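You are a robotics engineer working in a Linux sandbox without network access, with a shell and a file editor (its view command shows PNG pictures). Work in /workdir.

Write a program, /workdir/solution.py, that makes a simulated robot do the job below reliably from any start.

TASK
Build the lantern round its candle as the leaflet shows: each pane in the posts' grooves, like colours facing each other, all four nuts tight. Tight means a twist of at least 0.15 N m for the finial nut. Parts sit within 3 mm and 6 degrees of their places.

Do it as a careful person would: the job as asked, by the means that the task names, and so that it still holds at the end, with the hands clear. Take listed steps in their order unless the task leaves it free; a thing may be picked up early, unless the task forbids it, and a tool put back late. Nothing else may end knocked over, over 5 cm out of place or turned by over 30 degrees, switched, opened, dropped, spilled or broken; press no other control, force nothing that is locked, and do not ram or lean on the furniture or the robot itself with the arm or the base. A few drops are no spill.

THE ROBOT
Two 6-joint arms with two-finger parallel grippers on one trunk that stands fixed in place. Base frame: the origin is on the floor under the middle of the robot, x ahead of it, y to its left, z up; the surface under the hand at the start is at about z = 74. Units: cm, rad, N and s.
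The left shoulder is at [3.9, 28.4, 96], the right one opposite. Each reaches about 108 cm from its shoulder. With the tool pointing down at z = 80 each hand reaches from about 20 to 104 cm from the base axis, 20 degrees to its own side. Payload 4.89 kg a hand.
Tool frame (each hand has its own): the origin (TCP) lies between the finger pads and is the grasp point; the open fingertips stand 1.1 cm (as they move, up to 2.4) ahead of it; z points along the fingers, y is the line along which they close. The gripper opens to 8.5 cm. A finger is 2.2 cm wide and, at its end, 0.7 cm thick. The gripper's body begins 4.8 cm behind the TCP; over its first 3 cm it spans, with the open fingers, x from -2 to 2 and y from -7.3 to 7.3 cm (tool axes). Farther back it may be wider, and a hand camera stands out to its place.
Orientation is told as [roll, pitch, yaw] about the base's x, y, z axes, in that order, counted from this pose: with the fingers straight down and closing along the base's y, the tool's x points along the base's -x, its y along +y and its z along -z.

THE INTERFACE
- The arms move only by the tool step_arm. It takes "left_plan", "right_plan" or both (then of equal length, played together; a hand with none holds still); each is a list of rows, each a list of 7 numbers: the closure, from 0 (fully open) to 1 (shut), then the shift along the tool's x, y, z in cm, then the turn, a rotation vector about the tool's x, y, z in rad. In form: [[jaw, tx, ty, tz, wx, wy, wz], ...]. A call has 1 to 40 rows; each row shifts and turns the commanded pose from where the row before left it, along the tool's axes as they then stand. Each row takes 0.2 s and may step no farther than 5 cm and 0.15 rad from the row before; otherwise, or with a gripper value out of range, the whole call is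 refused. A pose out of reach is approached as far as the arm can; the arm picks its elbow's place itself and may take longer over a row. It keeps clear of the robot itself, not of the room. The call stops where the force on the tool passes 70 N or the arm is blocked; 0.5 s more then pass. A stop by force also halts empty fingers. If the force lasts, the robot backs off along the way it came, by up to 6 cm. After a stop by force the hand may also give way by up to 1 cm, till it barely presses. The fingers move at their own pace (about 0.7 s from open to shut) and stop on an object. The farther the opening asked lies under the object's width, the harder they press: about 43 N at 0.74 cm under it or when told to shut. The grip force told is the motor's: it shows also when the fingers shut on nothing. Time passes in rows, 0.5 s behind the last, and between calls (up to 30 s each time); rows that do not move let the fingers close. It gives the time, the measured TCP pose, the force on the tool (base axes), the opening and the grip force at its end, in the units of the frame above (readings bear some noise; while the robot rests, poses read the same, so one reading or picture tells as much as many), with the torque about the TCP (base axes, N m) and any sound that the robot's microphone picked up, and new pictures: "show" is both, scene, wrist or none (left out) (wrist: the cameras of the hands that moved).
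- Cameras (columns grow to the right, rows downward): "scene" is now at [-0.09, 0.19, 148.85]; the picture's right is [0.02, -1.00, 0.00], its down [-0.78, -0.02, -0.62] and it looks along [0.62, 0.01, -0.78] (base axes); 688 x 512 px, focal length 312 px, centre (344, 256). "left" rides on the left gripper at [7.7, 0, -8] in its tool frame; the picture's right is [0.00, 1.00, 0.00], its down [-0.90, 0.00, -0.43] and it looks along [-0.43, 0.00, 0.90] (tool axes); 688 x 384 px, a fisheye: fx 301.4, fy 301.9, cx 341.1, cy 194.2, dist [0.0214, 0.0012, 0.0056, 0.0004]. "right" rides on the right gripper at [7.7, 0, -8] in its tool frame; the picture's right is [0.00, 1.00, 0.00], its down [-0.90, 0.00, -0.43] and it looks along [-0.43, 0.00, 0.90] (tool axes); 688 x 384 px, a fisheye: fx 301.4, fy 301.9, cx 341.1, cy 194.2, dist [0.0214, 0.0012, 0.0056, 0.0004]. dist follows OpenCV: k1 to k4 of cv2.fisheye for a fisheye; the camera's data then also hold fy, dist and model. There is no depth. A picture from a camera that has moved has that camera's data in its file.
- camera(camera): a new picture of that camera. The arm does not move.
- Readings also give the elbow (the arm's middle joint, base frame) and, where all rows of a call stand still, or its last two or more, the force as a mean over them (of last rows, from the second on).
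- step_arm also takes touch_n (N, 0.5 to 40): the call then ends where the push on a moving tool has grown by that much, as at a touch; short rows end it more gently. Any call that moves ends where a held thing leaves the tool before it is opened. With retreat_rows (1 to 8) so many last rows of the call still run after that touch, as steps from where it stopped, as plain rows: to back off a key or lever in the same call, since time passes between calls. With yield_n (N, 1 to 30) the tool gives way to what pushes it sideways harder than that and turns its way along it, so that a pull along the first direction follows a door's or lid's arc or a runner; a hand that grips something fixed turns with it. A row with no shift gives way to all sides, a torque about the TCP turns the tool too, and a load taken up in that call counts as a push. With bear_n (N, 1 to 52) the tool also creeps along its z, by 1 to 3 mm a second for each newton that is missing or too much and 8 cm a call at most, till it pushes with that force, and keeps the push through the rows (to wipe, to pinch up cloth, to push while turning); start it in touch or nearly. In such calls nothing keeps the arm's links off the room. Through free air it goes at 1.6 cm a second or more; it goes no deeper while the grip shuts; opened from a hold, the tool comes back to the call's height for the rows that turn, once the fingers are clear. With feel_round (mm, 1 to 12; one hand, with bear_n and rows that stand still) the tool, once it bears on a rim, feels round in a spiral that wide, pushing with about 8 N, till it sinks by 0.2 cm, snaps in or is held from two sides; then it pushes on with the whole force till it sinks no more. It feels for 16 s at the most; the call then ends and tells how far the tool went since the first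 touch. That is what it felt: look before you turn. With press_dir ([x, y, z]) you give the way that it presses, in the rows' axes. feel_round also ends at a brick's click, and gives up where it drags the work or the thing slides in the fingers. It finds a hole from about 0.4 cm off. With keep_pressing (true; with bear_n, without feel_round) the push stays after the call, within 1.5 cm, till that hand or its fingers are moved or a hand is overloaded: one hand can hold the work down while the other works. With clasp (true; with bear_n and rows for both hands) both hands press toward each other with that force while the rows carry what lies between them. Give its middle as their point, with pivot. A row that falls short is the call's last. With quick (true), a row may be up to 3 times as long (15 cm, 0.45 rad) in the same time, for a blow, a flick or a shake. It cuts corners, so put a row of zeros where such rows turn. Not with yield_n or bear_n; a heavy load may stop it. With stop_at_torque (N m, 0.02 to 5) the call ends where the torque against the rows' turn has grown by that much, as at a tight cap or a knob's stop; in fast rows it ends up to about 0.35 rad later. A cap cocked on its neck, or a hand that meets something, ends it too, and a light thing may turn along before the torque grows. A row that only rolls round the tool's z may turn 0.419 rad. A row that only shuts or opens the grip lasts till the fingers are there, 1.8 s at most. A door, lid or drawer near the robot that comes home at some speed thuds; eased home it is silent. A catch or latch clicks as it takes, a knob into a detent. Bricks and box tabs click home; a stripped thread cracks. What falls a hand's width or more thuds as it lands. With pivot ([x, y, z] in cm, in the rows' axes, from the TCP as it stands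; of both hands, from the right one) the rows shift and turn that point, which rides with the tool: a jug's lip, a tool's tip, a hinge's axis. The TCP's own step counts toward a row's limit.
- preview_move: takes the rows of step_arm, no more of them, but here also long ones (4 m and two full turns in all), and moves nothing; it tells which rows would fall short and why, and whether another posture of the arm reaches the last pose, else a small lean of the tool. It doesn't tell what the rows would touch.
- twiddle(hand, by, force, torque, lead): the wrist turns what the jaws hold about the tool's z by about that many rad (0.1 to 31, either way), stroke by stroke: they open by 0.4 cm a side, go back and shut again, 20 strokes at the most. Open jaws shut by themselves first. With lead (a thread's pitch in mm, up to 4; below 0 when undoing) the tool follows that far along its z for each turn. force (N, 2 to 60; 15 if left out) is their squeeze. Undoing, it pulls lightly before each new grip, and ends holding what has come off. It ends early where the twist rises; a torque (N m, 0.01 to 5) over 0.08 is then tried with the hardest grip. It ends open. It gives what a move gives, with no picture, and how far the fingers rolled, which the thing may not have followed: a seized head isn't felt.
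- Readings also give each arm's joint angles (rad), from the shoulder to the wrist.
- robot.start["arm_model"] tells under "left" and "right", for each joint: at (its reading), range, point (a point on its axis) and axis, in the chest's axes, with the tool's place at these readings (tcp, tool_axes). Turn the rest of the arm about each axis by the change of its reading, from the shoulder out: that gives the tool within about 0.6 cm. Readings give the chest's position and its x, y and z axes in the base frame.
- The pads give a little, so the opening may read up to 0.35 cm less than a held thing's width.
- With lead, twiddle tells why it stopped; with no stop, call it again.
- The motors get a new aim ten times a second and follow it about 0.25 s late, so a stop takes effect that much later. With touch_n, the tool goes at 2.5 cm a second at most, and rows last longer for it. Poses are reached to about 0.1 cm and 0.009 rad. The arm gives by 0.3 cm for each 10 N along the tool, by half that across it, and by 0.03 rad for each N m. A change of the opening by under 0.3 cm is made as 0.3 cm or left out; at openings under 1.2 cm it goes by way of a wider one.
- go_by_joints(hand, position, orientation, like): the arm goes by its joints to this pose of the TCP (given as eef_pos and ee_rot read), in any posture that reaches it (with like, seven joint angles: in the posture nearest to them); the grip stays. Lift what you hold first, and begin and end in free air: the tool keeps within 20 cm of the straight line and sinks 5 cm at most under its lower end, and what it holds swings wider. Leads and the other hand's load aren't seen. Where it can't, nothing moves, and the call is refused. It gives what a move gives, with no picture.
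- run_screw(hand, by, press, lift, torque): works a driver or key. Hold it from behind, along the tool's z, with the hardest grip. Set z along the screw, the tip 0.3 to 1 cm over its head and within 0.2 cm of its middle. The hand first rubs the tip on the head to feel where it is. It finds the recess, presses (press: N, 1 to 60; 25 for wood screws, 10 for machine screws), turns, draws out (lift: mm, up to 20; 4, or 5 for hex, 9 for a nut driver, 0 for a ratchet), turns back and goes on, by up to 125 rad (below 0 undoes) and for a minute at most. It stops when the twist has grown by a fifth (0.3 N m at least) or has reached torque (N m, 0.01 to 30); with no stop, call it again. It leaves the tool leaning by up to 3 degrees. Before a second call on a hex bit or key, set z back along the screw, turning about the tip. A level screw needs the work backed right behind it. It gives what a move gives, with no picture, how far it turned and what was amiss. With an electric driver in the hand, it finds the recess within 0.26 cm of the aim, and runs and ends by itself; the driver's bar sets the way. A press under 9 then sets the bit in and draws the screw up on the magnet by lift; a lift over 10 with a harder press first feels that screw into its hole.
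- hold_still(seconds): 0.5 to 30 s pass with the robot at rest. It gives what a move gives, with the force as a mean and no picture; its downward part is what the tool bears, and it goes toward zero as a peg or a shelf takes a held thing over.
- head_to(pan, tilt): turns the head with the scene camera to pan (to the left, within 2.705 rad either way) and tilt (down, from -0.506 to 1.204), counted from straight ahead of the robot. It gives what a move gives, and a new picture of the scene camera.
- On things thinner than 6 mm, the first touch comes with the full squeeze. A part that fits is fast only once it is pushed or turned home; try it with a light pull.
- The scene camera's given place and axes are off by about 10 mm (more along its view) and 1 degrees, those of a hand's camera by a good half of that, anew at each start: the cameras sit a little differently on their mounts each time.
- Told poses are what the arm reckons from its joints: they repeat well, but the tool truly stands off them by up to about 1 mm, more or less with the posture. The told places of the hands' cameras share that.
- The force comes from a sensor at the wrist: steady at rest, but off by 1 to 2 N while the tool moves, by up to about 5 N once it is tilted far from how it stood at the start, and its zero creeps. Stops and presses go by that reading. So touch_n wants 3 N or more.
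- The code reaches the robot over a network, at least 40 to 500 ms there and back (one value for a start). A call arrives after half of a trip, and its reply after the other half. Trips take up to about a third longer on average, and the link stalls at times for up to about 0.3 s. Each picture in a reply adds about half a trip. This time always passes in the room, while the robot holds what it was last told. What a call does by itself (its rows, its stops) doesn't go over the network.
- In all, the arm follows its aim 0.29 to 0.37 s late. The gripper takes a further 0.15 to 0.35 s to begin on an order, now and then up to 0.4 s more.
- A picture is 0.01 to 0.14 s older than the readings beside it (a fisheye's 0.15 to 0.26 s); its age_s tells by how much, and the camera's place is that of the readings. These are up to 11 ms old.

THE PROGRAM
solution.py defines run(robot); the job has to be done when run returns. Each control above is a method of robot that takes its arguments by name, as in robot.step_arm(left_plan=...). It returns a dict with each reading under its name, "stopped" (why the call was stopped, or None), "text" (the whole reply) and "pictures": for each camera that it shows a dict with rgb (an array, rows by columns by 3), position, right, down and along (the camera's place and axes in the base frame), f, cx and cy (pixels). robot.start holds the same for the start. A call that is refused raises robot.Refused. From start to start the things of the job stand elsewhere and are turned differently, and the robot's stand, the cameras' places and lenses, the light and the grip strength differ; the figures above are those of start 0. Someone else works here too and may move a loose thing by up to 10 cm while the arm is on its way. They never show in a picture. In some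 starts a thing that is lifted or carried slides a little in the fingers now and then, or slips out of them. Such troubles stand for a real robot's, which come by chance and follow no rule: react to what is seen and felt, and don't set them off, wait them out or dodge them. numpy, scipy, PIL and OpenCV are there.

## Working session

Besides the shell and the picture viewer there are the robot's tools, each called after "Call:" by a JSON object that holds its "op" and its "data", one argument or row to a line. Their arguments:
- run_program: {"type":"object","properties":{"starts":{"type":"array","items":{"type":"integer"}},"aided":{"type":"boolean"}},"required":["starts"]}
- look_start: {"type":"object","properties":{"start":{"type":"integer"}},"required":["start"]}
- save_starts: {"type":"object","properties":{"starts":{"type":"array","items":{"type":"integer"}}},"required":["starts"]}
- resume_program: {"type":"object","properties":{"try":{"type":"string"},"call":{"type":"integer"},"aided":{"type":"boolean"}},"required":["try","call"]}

Start 0 reads:
time_s: 0.0
left_eef_pos: [66.81, 19.27, 102.54]
left_ee_rot: [0.0, 0.0, 0.0]
left_ft_force: [0.0, 0.0, 0.0]
left_moment: [0.0, 0.0, 0.0]
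left_width: 8.52
left_grasp_force: 0.1
left_joint angles: [0.15, 0.37, 0.0, 1.429, 1.798, 1.571, 0.15]
left_elbow: [21.12, 39.01, 135.6]
right_eef_pos: [73.02, -33.77, 98.74]
right_ee_rot: [0.0, 0.0, 0.0]
right_ft_force: [0.0, 0.0, 0.0]
right_moment: [0.0, 0.0, 0.0]
right_width: 8.52
right_grasp_force: 0.1
right_joint angles: [-0.077, 0.454, 0.0, 1.408, 1.862, 1.571, -0.077]
right_elbow: [24.59, -42.71, 134.2]
chest position: [-0.01, -0.01, 96.01]
chest axes: [[1.0, -0.0002, 0.0], [0.0002, 1.0, 0.0], [0.0, 0.0, 1.0]]
head pan, tilt: [0.023, 0.897]
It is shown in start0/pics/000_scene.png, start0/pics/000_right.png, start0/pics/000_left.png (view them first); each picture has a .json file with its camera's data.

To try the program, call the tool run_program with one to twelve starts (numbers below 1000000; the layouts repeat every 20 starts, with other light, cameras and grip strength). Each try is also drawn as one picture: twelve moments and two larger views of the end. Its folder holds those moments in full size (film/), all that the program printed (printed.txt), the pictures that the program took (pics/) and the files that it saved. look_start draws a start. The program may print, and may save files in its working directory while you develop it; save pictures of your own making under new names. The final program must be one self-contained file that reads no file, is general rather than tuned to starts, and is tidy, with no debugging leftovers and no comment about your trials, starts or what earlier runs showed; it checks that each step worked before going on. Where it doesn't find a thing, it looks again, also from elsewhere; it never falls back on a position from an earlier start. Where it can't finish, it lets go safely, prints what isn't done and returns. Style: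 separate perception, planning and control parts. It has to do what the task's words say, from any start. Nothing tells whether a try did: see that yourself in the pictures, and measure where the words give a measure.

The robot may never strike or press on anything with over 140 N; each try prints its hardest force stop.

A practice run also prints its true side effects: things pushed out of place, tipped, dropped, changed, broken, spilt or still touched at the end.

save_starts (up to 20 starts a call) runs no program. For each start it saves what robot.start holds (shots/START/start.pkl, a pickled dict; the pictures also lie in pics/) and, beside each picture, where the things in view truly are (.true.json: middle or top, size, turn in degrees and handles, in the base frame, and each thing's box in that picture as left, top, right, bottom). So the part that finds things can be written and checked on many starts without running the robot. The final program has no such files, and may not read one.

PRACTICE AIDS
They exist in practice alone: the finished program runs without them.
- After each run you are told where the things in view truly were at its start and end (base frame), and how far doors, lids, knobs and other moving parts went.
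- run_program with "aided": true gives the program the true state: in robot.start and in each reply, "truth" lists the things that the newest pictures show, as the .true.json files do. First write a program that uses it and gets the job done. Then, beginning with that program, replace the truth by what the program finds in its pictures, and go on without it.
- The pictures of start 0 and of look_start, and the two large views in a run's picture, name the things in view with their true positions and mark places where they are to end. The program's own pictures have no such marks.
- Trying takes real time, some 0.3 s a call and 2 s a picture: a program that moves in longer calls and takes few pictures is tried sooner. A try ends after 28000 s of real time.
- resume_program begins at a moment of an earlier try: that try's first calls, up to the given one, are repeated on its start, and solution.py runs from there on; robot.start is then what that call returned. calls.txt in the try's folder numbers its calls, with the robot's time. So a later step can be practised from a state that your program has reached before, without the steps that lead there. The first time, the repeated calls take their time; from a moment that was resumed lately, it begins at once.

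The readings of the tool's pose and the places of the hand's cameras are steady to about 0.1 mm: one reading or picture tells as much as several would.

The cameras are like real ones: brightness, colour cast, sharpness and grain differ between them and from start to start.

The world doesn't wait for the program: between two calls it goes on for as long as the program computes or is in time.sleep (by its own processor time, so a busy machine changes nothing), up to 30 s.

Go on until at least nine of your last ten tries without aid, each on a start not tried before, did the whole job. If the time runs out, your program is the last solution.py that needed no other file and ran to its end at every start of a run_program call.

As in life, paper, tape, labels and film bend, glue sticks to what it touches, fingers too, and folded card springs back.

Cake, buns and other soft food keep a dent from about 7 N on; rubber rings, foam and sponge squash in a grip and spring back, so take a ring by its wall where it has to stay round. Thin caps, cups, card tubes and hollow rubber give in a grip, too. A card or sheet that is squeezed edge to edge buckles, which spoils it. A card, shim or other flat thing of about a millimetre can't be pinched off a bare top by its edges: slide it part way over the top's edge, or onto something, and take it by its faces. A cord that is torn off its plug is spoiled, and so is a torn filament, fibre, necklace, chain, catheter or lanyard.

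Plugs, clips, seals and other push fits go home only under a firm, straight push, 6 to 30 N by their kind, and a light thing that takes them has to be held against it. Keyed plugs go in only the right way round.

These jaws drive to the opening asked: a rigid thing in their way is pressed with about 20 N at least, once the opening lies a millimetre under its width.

```bash
cd /workdir; ls -laR . | head -50; cat start0/pics/*.json; nproc; free -g; python3 -V; pip list 2>/dev/null
```

```text
.:
total 16
drwxr-xr-x  4 agent agent 4096 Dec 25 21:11 .
drwxr-xr-x 22 root  root  4096 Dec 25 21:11 ..
drwxr-xr-x  2 agent agent 4096 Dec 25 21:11 pics
drwxr-xr-x  3 agent agent 4096 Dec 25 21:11 start0

./pics:
total 8
drwxr-xr-x 2 agent agent 4096 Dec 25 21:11 .
drwxr-xr-x 4 agent agent 4096 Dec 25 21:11 ..

./start0:
total 12
drwxr-xr-x 3 agent agent 4096 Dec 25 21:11 .
drwxr-xr-x 4 agent agent 4096 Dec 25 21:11 ..
drwxr-xr-x 2 agent agent 4096 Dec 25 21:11 pics

./start0/pics:
total 1220
drwxr-xr-x 2 agent agent   4096 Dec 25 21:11 .
drwxr-xr-x 3 agent agent   4096 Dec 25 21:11 ..
-rw-r--r-- 1 agent agent    265 Jan  1  1970 000_left.json
-rw-r--r-- 1 agent agent 342962 Jan  1  1970 000_left.png
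-rw-r--r-- 1 agent agent    269 Jan  1  1970 000_right.json
-rw-r--r-- 1 agent agent 362238 Jan  1  1970 000_right.png
-rw-r--r-- 1 agent agent    193 Jan  1  1970 000_scene.json
-rw-r--r-- 1 agent agent 517083 Jan  1  1970 000_scene.png
{"position": [59.14, 19.25, 110.55], "right": [-0.0001, 1.0, 0.0], "down": [0.9029, 0.0001, 0.4299], "along": [0.4299, 0.0001, -0.9029], "f": 301.4, "cx": 341.1, "cy": 194.2, "fy": 301.9, "dist": [0.0214, 0.0012, 0.0056, 0.0004], "model": "fisheye", "age_s": 0.245}{"position": [65.29, -33.7, 106.78], "right": [-0.0002, 1.0, 0.0005], "down": [0.9024, -0.0001, 0.4308], "along": [0.4308, 0.0005, -0.9024], "f": 301.4, "cx": 341.1, "cy": 194.2, "fy": 301.9, "dist": [0.0214, 0.0012, 0.0056, 0.0004], "model": "fisheye", "age_s": 0.196}{"position": [-0.09, 0.19, 148.85], "right": [0.0217, -0.9998, 0.0], "down": [-0.781, -0.017, -0.6243], "along": [0.6242, 0.0136, -0.7812], "f": 311.7, "cx": 344.0, "cy": 256.0, "age_s": 0.105}2
               total        used        free      shared  buff/cache   available
Mem:               3           0           3           0           0           3
Swap:              0           0           0
Python 3.13.15
```

View /workdir/start0/pics/000_scene.png

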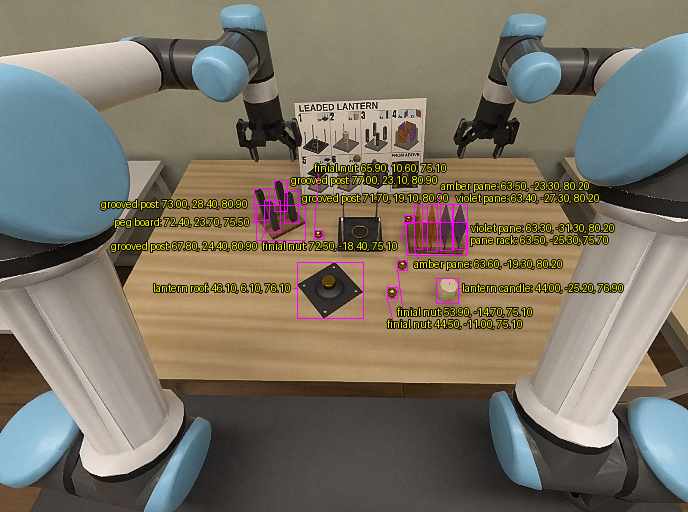

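View /workdir/start0/pics/000_right.png

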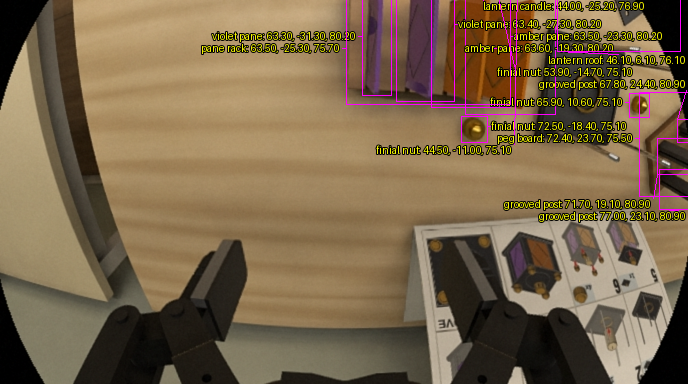

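View /workdir/start0/pics/000_left.png

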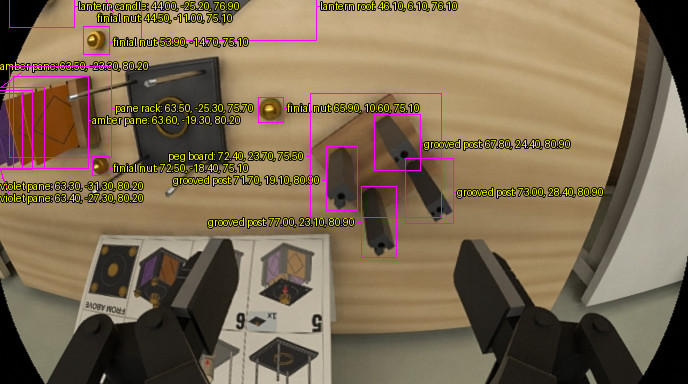

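Call:
{"op": "save_starts", "data": {
  "starts": [0,1,2,3,4,5,6,7,8,9,10,11,12,13,14,15,16,17,18,19]
}}

```text
shots/0: start.pkl, pics/000_scene.true.json, pics/000_right.true.json, pics/000_left.true.json
shots/1: start.pkl, pics/000_scene.true.json, pics/000_right.true.json, pics/000_left.true.json
shots/2: start.pkl, pics/000_scene.true.json, pics/000_right.true.json, pics/000_left.true.json
shots/3: start.pkl, pics/000_scene.true.json, pics/000_right.true.json, pics/000_left.true.json
shots/4: start.pkl, pics/000_scene.true.json, pics/000_right.true.json, pics/000_left.true.json
shots/5: start.pkl, pics/000_scene.true.json, pics/000_right.true.json, pics/000_left.true.json
shots/6: start.pkl, pics/000_scene.true.json, pics/000_right.true.json, pics/000_left.true.json
shots/7: start.pkl, pics/000_scene.true.json, pics/000_right.true.json, pics/000_left.true.json
shots/8: start.pkl, pics/000_scene.true.json, pics/000_right.true.json, pics/000_left.true.json
shots/9: start.pkl, pics/000_scene.true.json, pics/000_right.true.json, pics/000_left.true.json
shots/10: start.pkl, pics/000_scene.true.json, pics/000_right.true.json, pics/000_left.true.json
shots/11: start.pkl, pics/000_scene.true.json, pics/000_right.true.json, pics/000_left.true.json
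shots/12: start.pkl, pics/000_scene.true.json, pics/000_right.true.json, pics/000_left.true.json
shots/13: start.pkl, pics/000_scene.true.json, pics/000_right.true.json, pics/000_left.true.json
shots/14: start.pkl, pics/000_scene.true.json, pics/000_right.true.json, pics/000_left.true.json
shots/15: start.pkl, pics/000_scene.true.json, pics/000_right.true.json, pics/000_left.true.json
shots/16: start.pkl, pics/000_scene.true.json, pics/000_right.true.json, pics/000_left.true.json
shots/17: start.pkl, pics/000_scene.true.json, pics/000_right.true.json, pics/000_left.true.json
shots/18: start.pkl, pics/000_scene.true.json, pics/000_right.true.json, pics/000_left.true.json
shots/19: start.pkl, pics/000_scene.true.json, pics/000_right.true.json, pics/000_left.true.json
```

```bash
cd /workdir; ls; ls shots/0 shots/0/pics; cat shots/0/pics/*scene*.true.json; python3 -c "
import pickle
d=pickle.load(open('shots/0/start.pkl','rb'))
for k,v in d.items():
    if k!='pictures': print(k,repr(v))
print({k:{a:(b if a!='rgb' else b.shape) for a,b in v.items()} for k,v in d['pictures'].items()})
"; python3 -c "import cv2,scipy,numpy;print(cv2.__version__,scipy.__version__,numpy.__version__)"; python3 -c "import matplotlib"; python3 -c "import torch";python3 -c "import mujoco"; which gcc g++
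```

```text
pics
shots
start0
shots/0:
pics
start.pkl

shots/0/pics:
000_left.json
000_left.png
000_left.true.json
000_right.json
000_right.png
000_right.true.json
000_scene.json
000_scene.png
000_scene.true.json
{"time_s": 0.0, "things": [{"name": "lantern candle", "centre": [44.0, -25.2, 76.9], "size": [4.4, 4.4, 5.8], "yaw": -9.0, "tilt": 0, "foot_top_z": [74.0, 79.8], "box": [436, 278, 458, 303]}, {"name": "grooved post", "centre": [67.8, 24.4, 80.9], "size": [2.0, 2.0, 11.0], "yaw": -53.0, "tilt": 0, "foot_top_z": [75.4, 86.4], "box": [264, 200, 280, 232]}, {"name": "grooved post", "centre": [71.7, 19.1, 80.9], "size": [2.0, 2.0, 11.0], "yaw": -53.0, "tilt": 0, "foot_top_z": [75.4, 86.4], "box": [284, 191, 298, 223]}, {"name": "grooved post", "centre": [73.0, 28.4, 80.9], "size": [2.0, 2.0, 11.0], "yaw": -53.0, "tilt": 0, "foot_top_z": [75.4, 86.4], "box": [254, 188, 269, 220]}, {"name": "grooved post", "centre": [77.0, 23.1, 80.9], "size": [2.0, 2.0, 11.0], "yaw": -53.0, "tilt": 0, "foot_top_z": [75.4, 86.4], "box": [274, 180, 287, 211]}, {"name": "amber pane", "centre": [63.6, -19.3, 80.2], "size": [9.0, 0.3, 10.8], "yaw": -1.0, "tilt": 0, "foot_top_z": [74.8, 85.6], "box": [414, 204, 422, 249]}, {"name": "violet pane", "centre": [63.3, -31.3, 80.2], "size": [9.0, 0.3, 10.8], "yaw": -1.0, "tilt": 0, "foot_top_z": [74.8, 85.6], "box": [453, 204, 467, 249]}, {"name": "amber pane", "centre": [63.5, -23.3, 80.2], "size": [9.0, 0.3, 10.8], "yaw": -1.0, "tilt": 0, "foot_top_z": [74.8, 85.6], "box": [427, 204, 437, 251]}, {"name": "violet pane", "centre": [63.4, -27.3, 80.2], "size": [9.0, 0.3, 10.8], "yaw": -1.0, "tilt": 0, "foot_top_z": [74.8, 85.6], "box": [440, 204, 452, 250]}, {"name": "lantern roof", "centre": [46.1, 6.1, 76.1], "size": [13.2, 13.2, 4.2], "yaw": 128.0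, "tilt": 0, "foot_top_z": [74.0, 78.2], "box": [297, 262, 363, 318]}, {"name": "finial nut", "centre": [65.9, 10.6, 75.1], "size": [2.6, 2.6, 2.2], "yaw": 155.0, "tilt": 0, "foot_top_z": [74.0, 76.2], "box": [314, 230, 323, 239]}, {"name": "finial nut", "centre": [72.5, -18.4, 75.1], "size": [2.6, 2.6, 2.2], "yaw": -103.0, "tilt": 0, "foot_top_z": [74.0, 76.2], "box": [404, 215, 413, 223]}, {"name": "finial nut", "centre": [53.9, -14.7, 75.1], "size": [2.6, 2.6, 2.2], "yaw": -51.0, "tilt": 0, "foot_top_z": [74.0, 76.2], "box": [397, 260, 407, 270]}, {"name": "finial nut", "centre": [44.5, -11.0, 75.1], "size": [2.6, 2.6, 2.2], "yaw": -150.0, "tilt": 0, "foot_top_z": [74.0, 76.2], "box": [387, 287, 397, 298]}, {"name": "pane rack", "centre": [63.5, -25.3, 75.7], "size": [16.0, 10.0, 3.4], "yaw": -91.0, "tilt": 0, "foot_top_z": [74.0, 77.4], "box": [406, 222, 466, 255]}, {"name": "peg board", "centre": [72.4, 23.7, 75.5], "size": [12.0, 12.0, 3.0], "yaw": -53.0, "tilt": 0, "foot_top_z": [74.0, 77.0], "box": [256, 205, 305, 240]}]}stopped None
text 'time_s: 0.0\nleft_eef_pos: [66.81, 19.27, 102.54]\nleft_ee_rot: [0.0, 0.0, 0.0]\nleft_ft_force: [0.0, 0.0, 0.0]\nleft_moment: [0.0, 0.0, 0.0]\nleft_width: 8.52\nleft_grasp_force: 0.1\nleft_joint angles: [0.15, 0.37, 0.0, 1.429, 1.798, 1.571, 0.15]\nleft_elbow: [21.12, 39.01, 135.6]\nright_eef_pos: [73.02, -33.77, 98.74]\nright_ee_rot: [0.0, 0.0, 0.0]\nright_ft_force: [0.0, 0.0, 0.0]\nright_moment: [0.0, 0.0, 0.0]\nright_width: 8.52\nright_grasp_force: 0.1\nright_joint angles: [-0.077, 0.454, 0.0, 1.408, 1.862, 1.571, -0.077]\nright_elbow: [24.59, -42.71, 134.2]\nchest position: [-0.01, -0.01, 96.01]\nchest axes: [[1.0, -0.0002, 0.0], [0.0002, 1.0, 0.0], [0.0, 0.0, 1.0]]\nhead pan, tilt: [0.023, 0.897]'
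time_s 0.0
left_eef_pos [66.81, 19.27, 102.54]
left_ee_rot [0.0, 0.0, 0.0]
left_ft_force [0.0, 0.0, 0.0]
left_moment [0.0, 0.0, 0.0]
left_width 8.52
left_grasp_force 0.1
left_joint angles [0.15, 0.37, 0.0, 1.429, 1.798, 1.571, 0.15]
left_elbow [21.12, 39.01, 135.6]
right_eef_pos [73.02, -33.77, 98.74]
right_ee_rot [0.0, 0.0, 0.0]
right_ft_force [0.0, 0.0, 0.0]
right_moment [0.0, 0.0, 0.0]
right_width 8.52
right_grasp_force 0.1
right_joint angles [-0.077, 0.454, 0.0, 1.408, 1.862, 1.571, -0.077]
right_elbow [24.59, -42.71, 134.2]
chest position [-0.01, -0.01, 96.01]
chest axes [[1.0, -0.0002, 0.0], [0.0002, 1.0, 0.0], [0.0, 0.0, 1.0]]
head pan, tilt [0.023, 0.897]
arm_model {'left': {'at': [0.14957, 0.36931, 0.0, 1.42977, 1.79856, 1.57045, 0.14923], 'range': [[-2.96706, 2.96706], [-1.65806, 1.95477], [0.0, 0.0], [0.03491, 2.86234], [-1.15192, 4.76475], [-2.96706, 2.96706], [-3.05433, 3.05433]], 'point': [[6.0, 42.0, 0.0], [3.94, 28.35, 0.0], [3.94, 28.35, 0.0], [21.07, 39.02, 39.63], [58.82, 33.33, 30.76], [56.93, 20.77, 30.76], [66.81, 19.28, 20.76]], 'axis': [[0.0, 0.0, -1.0], [0.1491, 0.9888, 0.0], [0.0, 0.0, 0.0], [0.1491, 0.9888, 0.0], [-0.1491, -0.9888, 0.0], [0.9888, -0.1491, -0.0005], [0.0006, 0.0002, 1.0]], 'slides': [False, False, False, False, False, False, False], 'tcp': [66.81, 19.28, 6.55], 'tool_axes': [[-1.0, 0.0003, 0.0006], [0.0003, 1.0, -0.0002], [-0.0006, -0.0002, -1.0]]}, 'right': {'at': [-0.07714, 0.45396, 0.0, 1.40796, 1.86227, 1.57045, -0.07697], 'range': [[-2.96706, 2.96706], [-1.65806, 1.95477], [0.0, 0.0], [0.03491, 2.86234], [-1.15192, 4.76475], [-2.96706, 2.96706], [-3.05433, 3.05433]], 'point': [[6.0, -42.0, 0.0], [7.06, -28.24, 0.0], [7.06, -28.24, 0.0], [24.64, -42.74, 38.2], [62.07, -45.63, 26.94], [63.05, -32.97, 26.94], [73.03, -33.74, 16.95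]], 'axis': [[0.0, 0.0, 1.0], [0.077, 0.997, 0.0], [0.0, 0.0, 0.0], [0.077, 0.997, 0.0], [-0.077, -0.997, 0.0], [-0.997, 0.077, -0.0004], [0.0004, 0.0003, -1.0]], 'slides': [False, False, False, False, False, False, False], 'tcp': [73.03, -33.73, 2.74], 'tool_axes': [[-1.0, 0.0001, -0.0004], [0.0001, 1.0, 0.0003], [0.0004, 0.0003, -1.0]]}}
{'scene': {'position': array([-9.0000e-02,  1.9000e-01,  1.4885e+02]), 'right': array([ 0.0217, -0.9998,  0.    ]), 'down': array([-0.781 , -0.017 , -0.6243]), 'along': array([ 0.6242,  0.0136, -0.7812]), 'f': 311.7, 'cx': 344.0, 'cy': 256.0, 'age_s': 0.105, 'rgb': (512, 688, 3)}, 'right': {'position': array([ 65.29, -33.7 , 106.78]), 'right': array([-2.e-04,  1.e+00,  5.e-04]), 'down': array([ 9.024e-01, -1.000e-04,  4.308e-01]), 'along': array([ 4.308e-01,  5.000e-04, -9.024e-01]), 'f': 301.4, 'cx': 341.1, 'cy': 194.2, 'fy': 301.9, 'dist': array([0.0214, 0.0012, 0.0056, 0.0004]), 'model': 'fisheye', 'age_s': 0.196, 'rgb': (384, 688, 3)}, 'left': {'position': array([ 59.14,  19.25, 110.55]), 'right': array([-1.e-04,  1.e+00,  0.e+00]), 'down': array([9.029e-01, 1.000e-04, 4.299e-01]), 'along': array([ 4.299e-01,  1.000e-04, -9.029e-01]), 'f': 301.4, 'cx': 341.1, 'cy': 194.2, 'fy': 301.9, 'dist': array([0.0214, 0.0012, 0.0056, 0.0004]), 'model': 'fisheye', 'age_s': 0.245, 'rgb': (384, 688, 3)}}
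4.12.0 1.16.1 2.3.5Traceback (most recent call last):
  File "<string>", line 1, in <module>
    import matplotlib
ModuleNotFoundError: No module named 'matplotlib'
Traceback (most recent call last):
  File "<string>", line 1, in <module>
    import torch
ModuleNotFoundError: No module named 'torch'
which: no gcc in (/usr/local/sbin:/usr/local/bin:/usr/sbin:/usr/bin:/sbin:/bin)
which: no g++ in (/usr/local/sbin:/usr/local/bin:/usr/sbin:/usr/bin:/sbin:/bin)
```

```bash
cd /workdir; mkdir -p v; python3 -c "
import pickle,cv2,numpy as np
ims=[]
for s in range(20):
    d=pickle.load(open(f'shots/{s}/start.pkl','rb'))
    im=d['pictures']['scene']['rgb'][70:370,144:544,::-1].copy()
    cv2.putText(im,str(s),(5,20),0,0.7,(0,0,255),2)
    ims.append(im)
    print(s,d['left_eef_pos'],d['right_eef_pos'],d['head pan, tilt'],d['chest position'],d['pictures']['scene']['position'],d['pictures']['scene']['f'],d['pictures']['left']['f'])
cv2.imwrite('v/a.png',np.vstack([np.hstack(ims[i*4:i*4+4]) for i in range(3)]))
cv2.imwrite('v/b.png',np.vstack([np.hstack(ims[i*4:i*4+4]) for i in range(3,5)]))
d=pickle.load(open(f'shots/0/start.pkl','rb'))
cv2.imwrite('v/c.png',cv2.resize(d['pictures']['scene']['rgb'][80:330,230:490,::-1],None,fx=4,fy=4,interpolation=cv2.INTER_CUBIC))
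"
```

```text
0 [66.81, 19.27, 102.54] [73.02, -33.77, 98.74] [0.023, 0.897] [-0.01, -0.01, 96.01] [-9.0000e-02  1.9000e-01  1.4885e+02] 311.7 301.4
1 [53.31, 17.32, 105.69] [56.15, -30.23, 100.83] [0.002, 0.815] [0.01, -0.0, 96.01] [4.3000e-01 1.0000e-02 1.4957e+02] 339.0 301.4
2 [54.5, 39.78, 105.87] [54.64, -12.43, 98.73] [0.272, 0.838] [-0.01, 0.0, 96.0] [-3.0000e-02  2.3900e+00  1.4936e+02] 257.3 301.4
3 [53.57, 16.57, 108.87] [69.36, -33.91, 101.83] [0.009, 0.829] [0.01, -0.0, 96.01] [3.5000e-01 8.0000e-02 1.4944e+02] 348.7 301.4
4 [52.17, 20.47, 102.64] [54.62, -36.61, 103.33] [-0.054, 0.871] [-0.01, 0.0, 95.99] [  0.34  -0.49 148.73] 319.2 301.4
5 [64.25, 34.73, 101.8] [39.08, -61.36, 101.46] [-0.016, 0.785] [-0.01, 0.0, 95.99] [ 6.0000e-01 -1.4000e-01  1.4984e+02] 334.1 301.4
6 [56.55, 20.29, 105.9] [59.9, -32.17, 103.46] [-0.002, 0.904] [0.0, -0.0, 95.99] [-1.4000e-01 -1.0000e-02  1.4878e+02] 284.2 301.4
7 [51.18, 33.9, 103.41] [68.79, -22.53, 98.31] [0.175, 0.787] [0.02, 0.01, 95.99] [  0.44   1.6  149.82] 321.0 301.4
8 [60.19, 34.32, 102.72] [65.06, -10.86, 100.74] [0.227, 0.864] [0.0, -0.01, 96.01] [-1.1000e-01  1.9600e+00  1.4912e+02] 257.9 301.4
9 [55.78, 24.94, 104.12] [58.66, -26.05, 98.43] [-0.147, 0.714] [0.0, -0.02, 96.0] [  0.88  -1.39 150.52] 295.7 301.4
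10 [53.88, 15.55, 104.96] [68.3, -40.18, 106.62] [-0.129, 0.873] [-0.0, -0.02, 95.98] [ -0.    -1.13 149.06] 281.8 301.4
11 [66.24, 28.63, 108.77] [65.22, -35.2, 100.2] [-0.096, 0.89] [-0.0, -0.02, 96.01] [-9.000e-02 -8.100e-01  1.489e+02] 283.8 301.4
12 [60.4, 16.21, 108.11] [64.32, -29.45, 106.7] [-0.037, 0.923] [0.0, -0.01, 96.01] [ -0.27  -0.31 148.61] 308.2 301.4
13 [53.76, 16.01, 107.07] [58.83, -39.94, 102.2] [-0.035, 0.773] [-0.01, -0.01, 95.99] [  0.66  -0.33 149.94] 332.6 301.4
14 [54.14, 14.57, 101.18] [61.56, -39.33, 102.28] [-0.08, 0.862] [-0.0, -0.02, 96.01] [ 1.1000e-01 -6.9000e-01  1.4914e+02] 323.4 301.4
15 [37.42, 63.32, 103.01] [72.01, -28.62, 99.1] [0.028, 0.848] [-0.01, 0.01, 96.0] [  0.23   0.25 149.28] 280.7 301.4
16 [55.32, 26.28, 103.14] [53.08, -18.07, 105.04] [0.075, 0.824] [-0.0, 0.0, 96.0] [  0.35   0.67 149.49] 322.1 301.4
17 [61.74, 30.07, 106.19] [59.08, -26.0, 106.78] [0.065, 0.857] [-0.01, -0.0, 95.99] [  0.15   0.57 149.2 ] 352.9 301.4
18 [57.46, 29.41, 107.84] [54.39, -13.48, 99.92] [0.155, 0.813] [-0.02, -0.0, 96.0] [  0.33   1.4  149.58] 335.0 301.4
19 [63.87, 36.4, 106.58] [64.73, -19.32, 98.94] [0.288, 0.778] [-0.01, -0.01, 96.0] [  0.26   2.61 149.9 ] 303.9 301.4
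```

View /workdir/v/a.png

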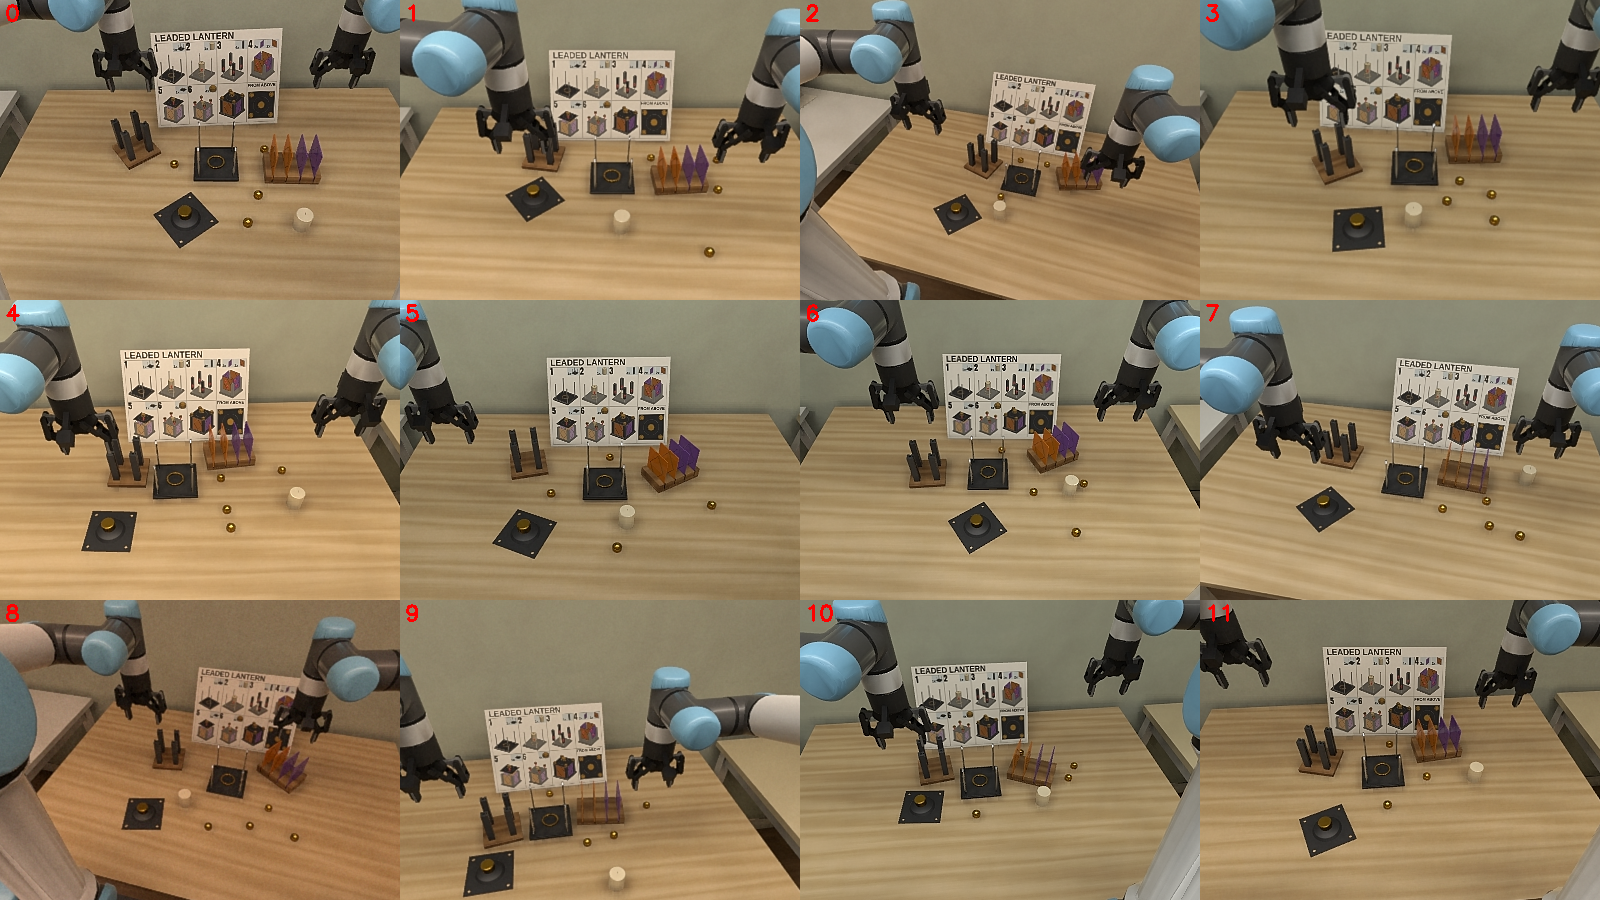

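View /workdir/v/b.png

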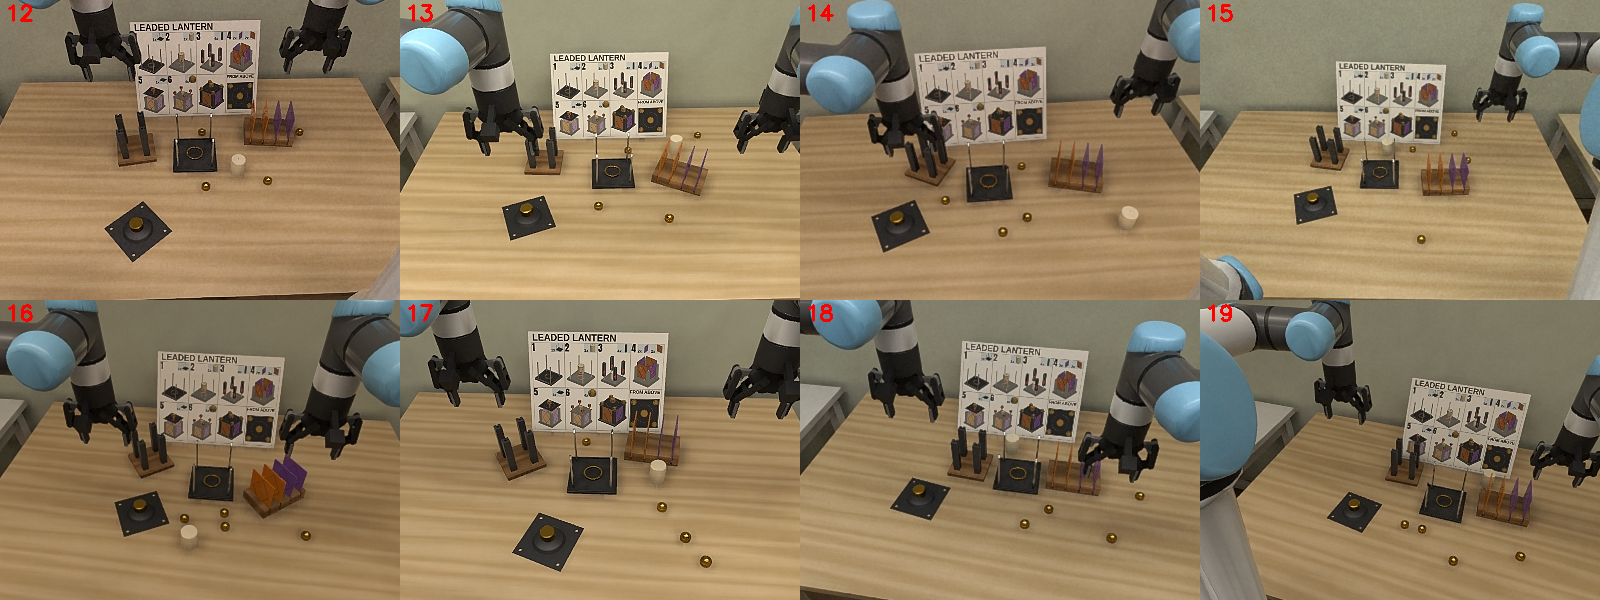

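View /workdir/v/c.png

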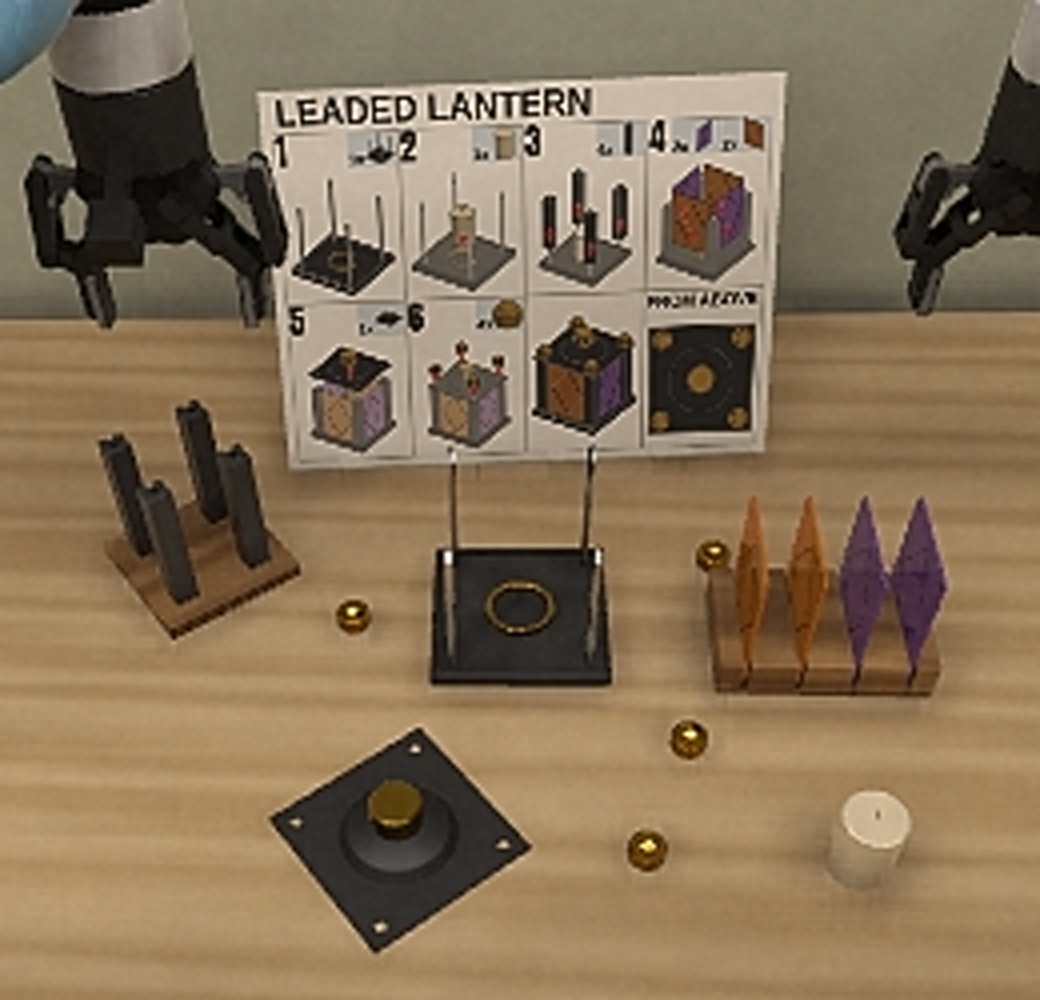

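```bash
cd /workdir; python3 -c "
import json,glob
for s in range(20):
    T={}
    for f in glob.glob(f'shots/{s}/pics/*.true.json'):
        for t in json.load(open(f))['things']:
            T[(t['name'],tuple(t['centre']))]=t
    print('--',s)
    by={}
    for k,t in sorted(T.items()):
        by.setdefault(t['name'],[]).append(t)
    for n,l in by.items():
        print('  ',n,l[0]['size'],l[0]['foot_top_z'],[(t['centre'][0],t['centre'][1],t['yaw']) for t in l])
" | head -80
```

```text
-- 0
   amber pane [9.0, 0.3, 10.8] [74.8, 85.6] [(63.5, -23.3, -1.0), (63.6, -19.3, -1.0)]
   finial nut [2.6, 2.6, 2.2] [74.0, 76.2] [(44.5, -11.0, -150.0), (53.9, -14.7, -51.0), (65.9, 10.6, 155.0), (72.5, -18.4, -103.0)]
   grooved post [2.0, 2.0, 11.0] [75.4, 86.4] [(67.8, 24.4, -53.0), (71.7, 19.1, -53.0), (73.0, 28.4, -53.0), (77.0, 23.1, -53.0)]
   lantern candle [4.4, 4.4, 5.8] [74.0, 79.8] [(44.0, -25.2, -9.0)]
   lantern roof [13.2, 13.2, 4.2] [74.0, 78.2] [(46.1, 6.1, 128.0)]
   pane rack [16.0, 10.0, 3.4] [74.0, 77.4] [(63.5, -25.3, -91.0)]
   peg board [12.0, 12.0, 3.0] [74.0, 77.0] [(72.4, 23.7, -53.0)]
   violet pane [9.0, 0.3, 10.8] [74.8, 85.6] [(63.3, -31.3, -1.0), (63.4, -27.3, -1.0)]
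-- 1
   amber pane [9.0, 0.3, 10.8] [74.8, 85.6] [(74.2, -17.3, 4.0), (74.5, -21.3, 4.0)]
   finial nut [2.6, 2.6, 2.2] [74.0, 76.2] [(48.5, -27.4, 151.0), (71.0, -34.9, 69.0), (84.8, -37.8, -156.0), (85.8, -15.9, 52.0)]
   grooved post [2.0, 2.0, 11.0] [75.4, 86.4] [(82.0, 17.4, -99.0), (83.0, 24.0, -99.0), (88.5, 16.5, -99.0), (89.5, 23.0, -99.0)]
   lantern base [13.8, 13.8, 13.4] [74.0, 87.4] [(76.0, -2.5, -90.0)]
   lantern candle [4.4, 4.4, 5.8] [74.0, 79.8] [(56.6, -4.8, 125.0)]
   lantern roof [13.2, 13.2, 4.2] [74.0, 78.2] [(67.8, 20.9, 129.0)]
   pane rack [16.0, 10.0, 3.4] [74.0, 77.4] [(74.6, -23.2, -86.0)]
   violet pane [9.0, 0.3, 10.8] [74.8, 85.6] [(74.8, -25.2, 4.0), (75.1, -29.2, 4.0)]
-- 2
   amber pane [9.0, 0.3, 10.8] [74.8, 85.6] [(75.4, -3.3, 16.0), (76.5, -7.2, 16.0)]
   finial nut [2.6, 2.6, 2.2] [74.0, 76.2] [(60.6, 18.2, 79.0), (82.4, 15.2, 27.0), (82.8, 3.9, 102.0), (87.3, -8.4, 3.0)]
   grooved post [2.0, 2.0, 11.0] [75.4, 86.4] [(71.5, 27.7, -108.0), (73.6, 34.0, -108.0), (77.8, 25.6, -108.0), (79.9, 31.9, -108.0)]
   lantern base [13.8, 13.8, 13.4] [74.0, 87.4] [(71.0, 12.5, -90.0)]
   lantern candle [4.4, 4.4, 5.8] [74.0, 79.8] [(52.8, 16.5, 7.0)]
   lantern roof [13.2, 13.2, 4.2] [74.0, 78.2] [(49.4, 31.4, -133.0)]
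   pane rack [16.0, 10.0, 3.4] [74.0, 77.4] [(77.1, -9.1, -74.0)]
   violet pane [9.0, 0.3, 10.8] [74.8, 85.6] [(77.7, -11.0, 16.0), (78.8, -14.8, 16.0)]
-- 3
   amber pane [9.0, 0.3, 10.8] [74.8, 85.6] [(83.6, -14.8, 4.0), (83.9, -18.7, 4.0)]
   finial nut [2.6, 2.6, 2.2] [74.0, 76.2] [(56.9, -23.5, -170.0), (63.3, -11.4, 150.0), (66.0, -24.1, 55.0), (71.0, -15.7, 100.0)]
   grooved post [2.0, 2.0, 11.0] [75.4, 86.4] [(72.4, 22.3, -61.0), (75.6, 16.5, -61.0), (78.1, 25.5, -61.0), (81.4, 19.8, -61.0)]
   lantern candle [4.4, 4.4, 5.8] [74.0, 79.8] [(56.4, -2.1, 109.0)]
   lantern roof [13.2, 13.2, 4.2] [74.0, 78.2] [(54.0, 12.1, 97.0)]
   pane rack [16.0, 10.0, 3.4] [74.0, 77.4] [(84.0, -20.7, -86.0)]
   peg board [12.0, 12.0, 3.0] [74.0, 77.0] [(76.9, 21.0, -61.0)]
   violet pane [9.0, 0.3, 10.8] [74.8, 85.6] [(84.1, -22.7, 4.0), (84.4, -26.7, 4.0)]
-- 4
   amber pane [9.0, 0.3, 10.8] [74.8, 85.6] [(75.8, -9.6, 6.0), (76.2, -13.5, 6.0)]
   finial nut [2.6, 2.6, 2.2] [74.0, 76.2] [(47.8, -13.1, -46.0), (54.1, -12.7, -108.0), (66.6, -12.1, -30.0), (69.1, -32.4, -145.0)]
   grooved post [2.0, 2.0, 11.0] [75.4, 86.4] [(66.9, 14.3, -94.0), (67.4, 20.9, -94.0), (73.5, 13.9, -94.0), (73.9, 20.4, -94.0)]
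   lantern base [13.8, 13.8, 13.4] [74.0, 87.4] [(66.0, 2.5, -90.0)]
   lantern candle [4.4, 4.4, 5.8] [74.0, 79.8] [(55.6, -33.1, -29.0)]
   lantern roof [13.2, 13.2, 4.2] [74.0, 78.2] [(48.8, 20.9, -4.0)]
   peg board [12.0, 12.0, 3.0] [74.0, 77.0] [(70.4, 17.4, -94.0)]
   violet pane [9.0, 0.3, 10.8] [74.8, 85.6] [(76.6, -17.5, 6.0), (77.0, -21.5, 6.0)]
-- 5
   amber pane [9.0, 0.3, 10.8] [74.8, 85.6] [(77.5, -18.8, 29.0), (79.4, -22.3, 29.0)]
   finial nut [2.6, 2.6, 2.2] [74.0, 76.2] [(51.6, -5.4, -148.0), (66.6, -34.6, -114.0), (71.8, 14.3, 36.0), (89.0, -4.6, 45.0)]
   grooved post [2.0, 2.0, 11.0] [75.4, 86.4] [(81.6, 25.6, -77.0), (83.0, 19.2, -77.0), (88.0, 27.1, -77.0), (89.5, 20.7, -77.0)]
   lantern candle [4.4, 4.4, 5.8] [74.0, 79.8] [(60.3, -8.4, 133.0)]
   lantern roof [13.2, 13.2, 4.2] [74.0, 78.2] [(57.1, 20.1, 68.0)]
   peg board [12.0, 12.0, 3.0] [74.0, 77.0] [(85.5, 23.2, -77.0)]
   violet pane [9.0, 0.3, 10.8] [74.8, 85.6] [(81.3, -25.8, 29.0), (83.2, -29.3, 29.0)]
-- 6
   amber pane [9.0, 0.3, 10.8] [74.8, 85.6] [(71.7, -15.5, 26.0), (73.4, -19.1, 26.0)]
   finial nut [2.6, 2.6, 2.2] [74.0, 76.2] [(42.4, -24.0, 103.0), (57.8, -12.6, -169.0), (61.3, -30.1, -8.0), (77.9, -2.5, -19.0)]
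   grooved post [2.0, 2.0, 11.0] [75.4, 86.4] [(63.1, 26.4, -86.0), (63.5, 19.8, -86.0), (69.7, 26.9, -86.0), (70.1, 20.3, -86.0)]
   lantern candle [4.4, 4.4, 5.8] [74.0, 79.8] [(58.6, -24.5, 6.0)]
   lantern roof [13.2, 13.2, 4.2] [74.0, 78.2] [(45.2, 5.6, -57.0)]
   pane rack [16.0, 10.0, 3.4] [74.0, 77.4] [(74.3, -20.9, -64.0)]
   peg board [12.0, 12.0, 3.0] [74.0, 77.0] [(66.6, 23.3, -86.0)]
   violet pane [9.0, 0.3, 10.8] [74.8, 85.6] [(75.1, -22.7, 26.0), (76.9, -26.3, 26.0)]
-- 7
   amber pane [9.0, 0.3, 10.8] [74.8, 85.6] [(80.7, -4.5, -5.0), (81.1, -0.5, -5.0)]
   finial nut [2.6, 2.6, 2.2] [74.0, 76.2] [(59.6, -23.5, -97.0), (61.8, -14.9, -92.0), (65.9, -0.8, -48.0), (71.4, -14.2, 128.0)]
   grooved post [2.0, 2.0, 11.0] [75.4, 86.4] [(81.4, 34.0, -96.0), (82.1, 40.6, -96.0), (88.0, 33.4, -96.0), (88.6, 40.0, -96.0)]
   lantern base [13.8, 13.8, 13.4] [74.0, 87.4] [(76.0, 12.5, -90.0)]
   lantern candle [4.4, 4.4, 5.8] [74.0, 79.8] [(83.1, -27.1, -35.0)]
   lantern roof [13.2, 13.2, 4.2] [74.0, 78.2] [(60.2, 35.1, -37.0)]
   pane rack [16.0, 10.0, 3.4] [74.0, 77.4] [(80.5, -6.5, -95.0)]
   violet pane [9.0, 0.3, 10.8] [74.8, 85.6] [(80.0, -12.4, -5.0), (80.3, -8.5, -5.0)]
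-- 8
   amber pane [9.0, 0.3, 10.8] [74.8, 85.6] [(75.5, -10.3, -35.0), (77.8, -7.0, -35.0)]
   finial nut [2.6, 2.6, 2.2] [74.0, 76.2] [(44.7, 10.2, 26.0), (47.5, -17.8, 165.0), (48.3, -3.2, -85.0), (57.1, -8.7, -92.0)]
   grooved post [2.0, 2.0, 11.0] [75.4, 86.4] [(68.7, 35.7, -81.0), (69.8, 29.2, -81.0), (75.2, 36.8, -81.0), (76.3, 30.3, -81.0)]
   lantern candle [4.4, 4.4, 5.8] [74.0, 79.8] [(52.4, 20.4, 44.0)]
   lantern roof [13.2, 13.2, 4.2] [74.0, 78.2] [(44.8, 33.1, -167.0)]
   pane rack [16.0, 10.0, 3.4] [74.0, 77.4] [(74.4, -12.0, -125.0)]
   peg board [12.0, 12.0, 3.0] [74.0, 77.0] [(72.5, 33.0, -81.0)]
   violet pane [9.0, 0.3, 10.8] [74.8, 85.6] [(71.0, -16.9, -35.0), (73.3, -13.6, -35.0)]Exception ignored on flushing sys.stdout:
BrokenPipeError: [Errno 32] Broken pipe
```

Call:
{"op": "look_start", "data": {
  "start": 5
}}

```text
time_s: 0.0
left_eef_pos: [64.25, 34.73, 101.8]
left_ee_rot: [0.0, 0.0, 0.0]
left_ft_force: [0.0, 0.0, 0.0]
left_moment: [0.0, 0.0, 0.0]
left_width: 8.53
left_grasp_force: 0.2
left_joint angles: [-0.106, 0.229, 0.0, 1.637, 1.866, 1.571, -0.106]
left_elbow: [15.71, 42.31, 137.4]
right_eef_pos: [39.08, -61.36, 101.46]
right_ee_rot: [-0.002, -0.002, 0.0]
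right_ft_force: [0.0, 0.0, 0.0]
right_moment: [0.0, 0.0, 0.0]
right_width: 8.53
right_grasp_force: 0.0
right_joint angles: [-0.887, -0.278, 0.0, 2.14, 1.862, 1.571, -0.887]
right_elbow: [-0.8, -32.5, 136.9]
chest position: [-0.01, 0.0, 95.99]
chest axes: [[1.0, -0.0002, 0.0], [0.0002, 1.0, 0.0], [0.0, 0.0, 1.0]]
head pan, tilt: [-0.016, 0.785]
pictures: runs/002_start5/pics/000_scene.png, runs/002_start5/pics/000_right.png, runs/002_start5/pics/000_left.png
```

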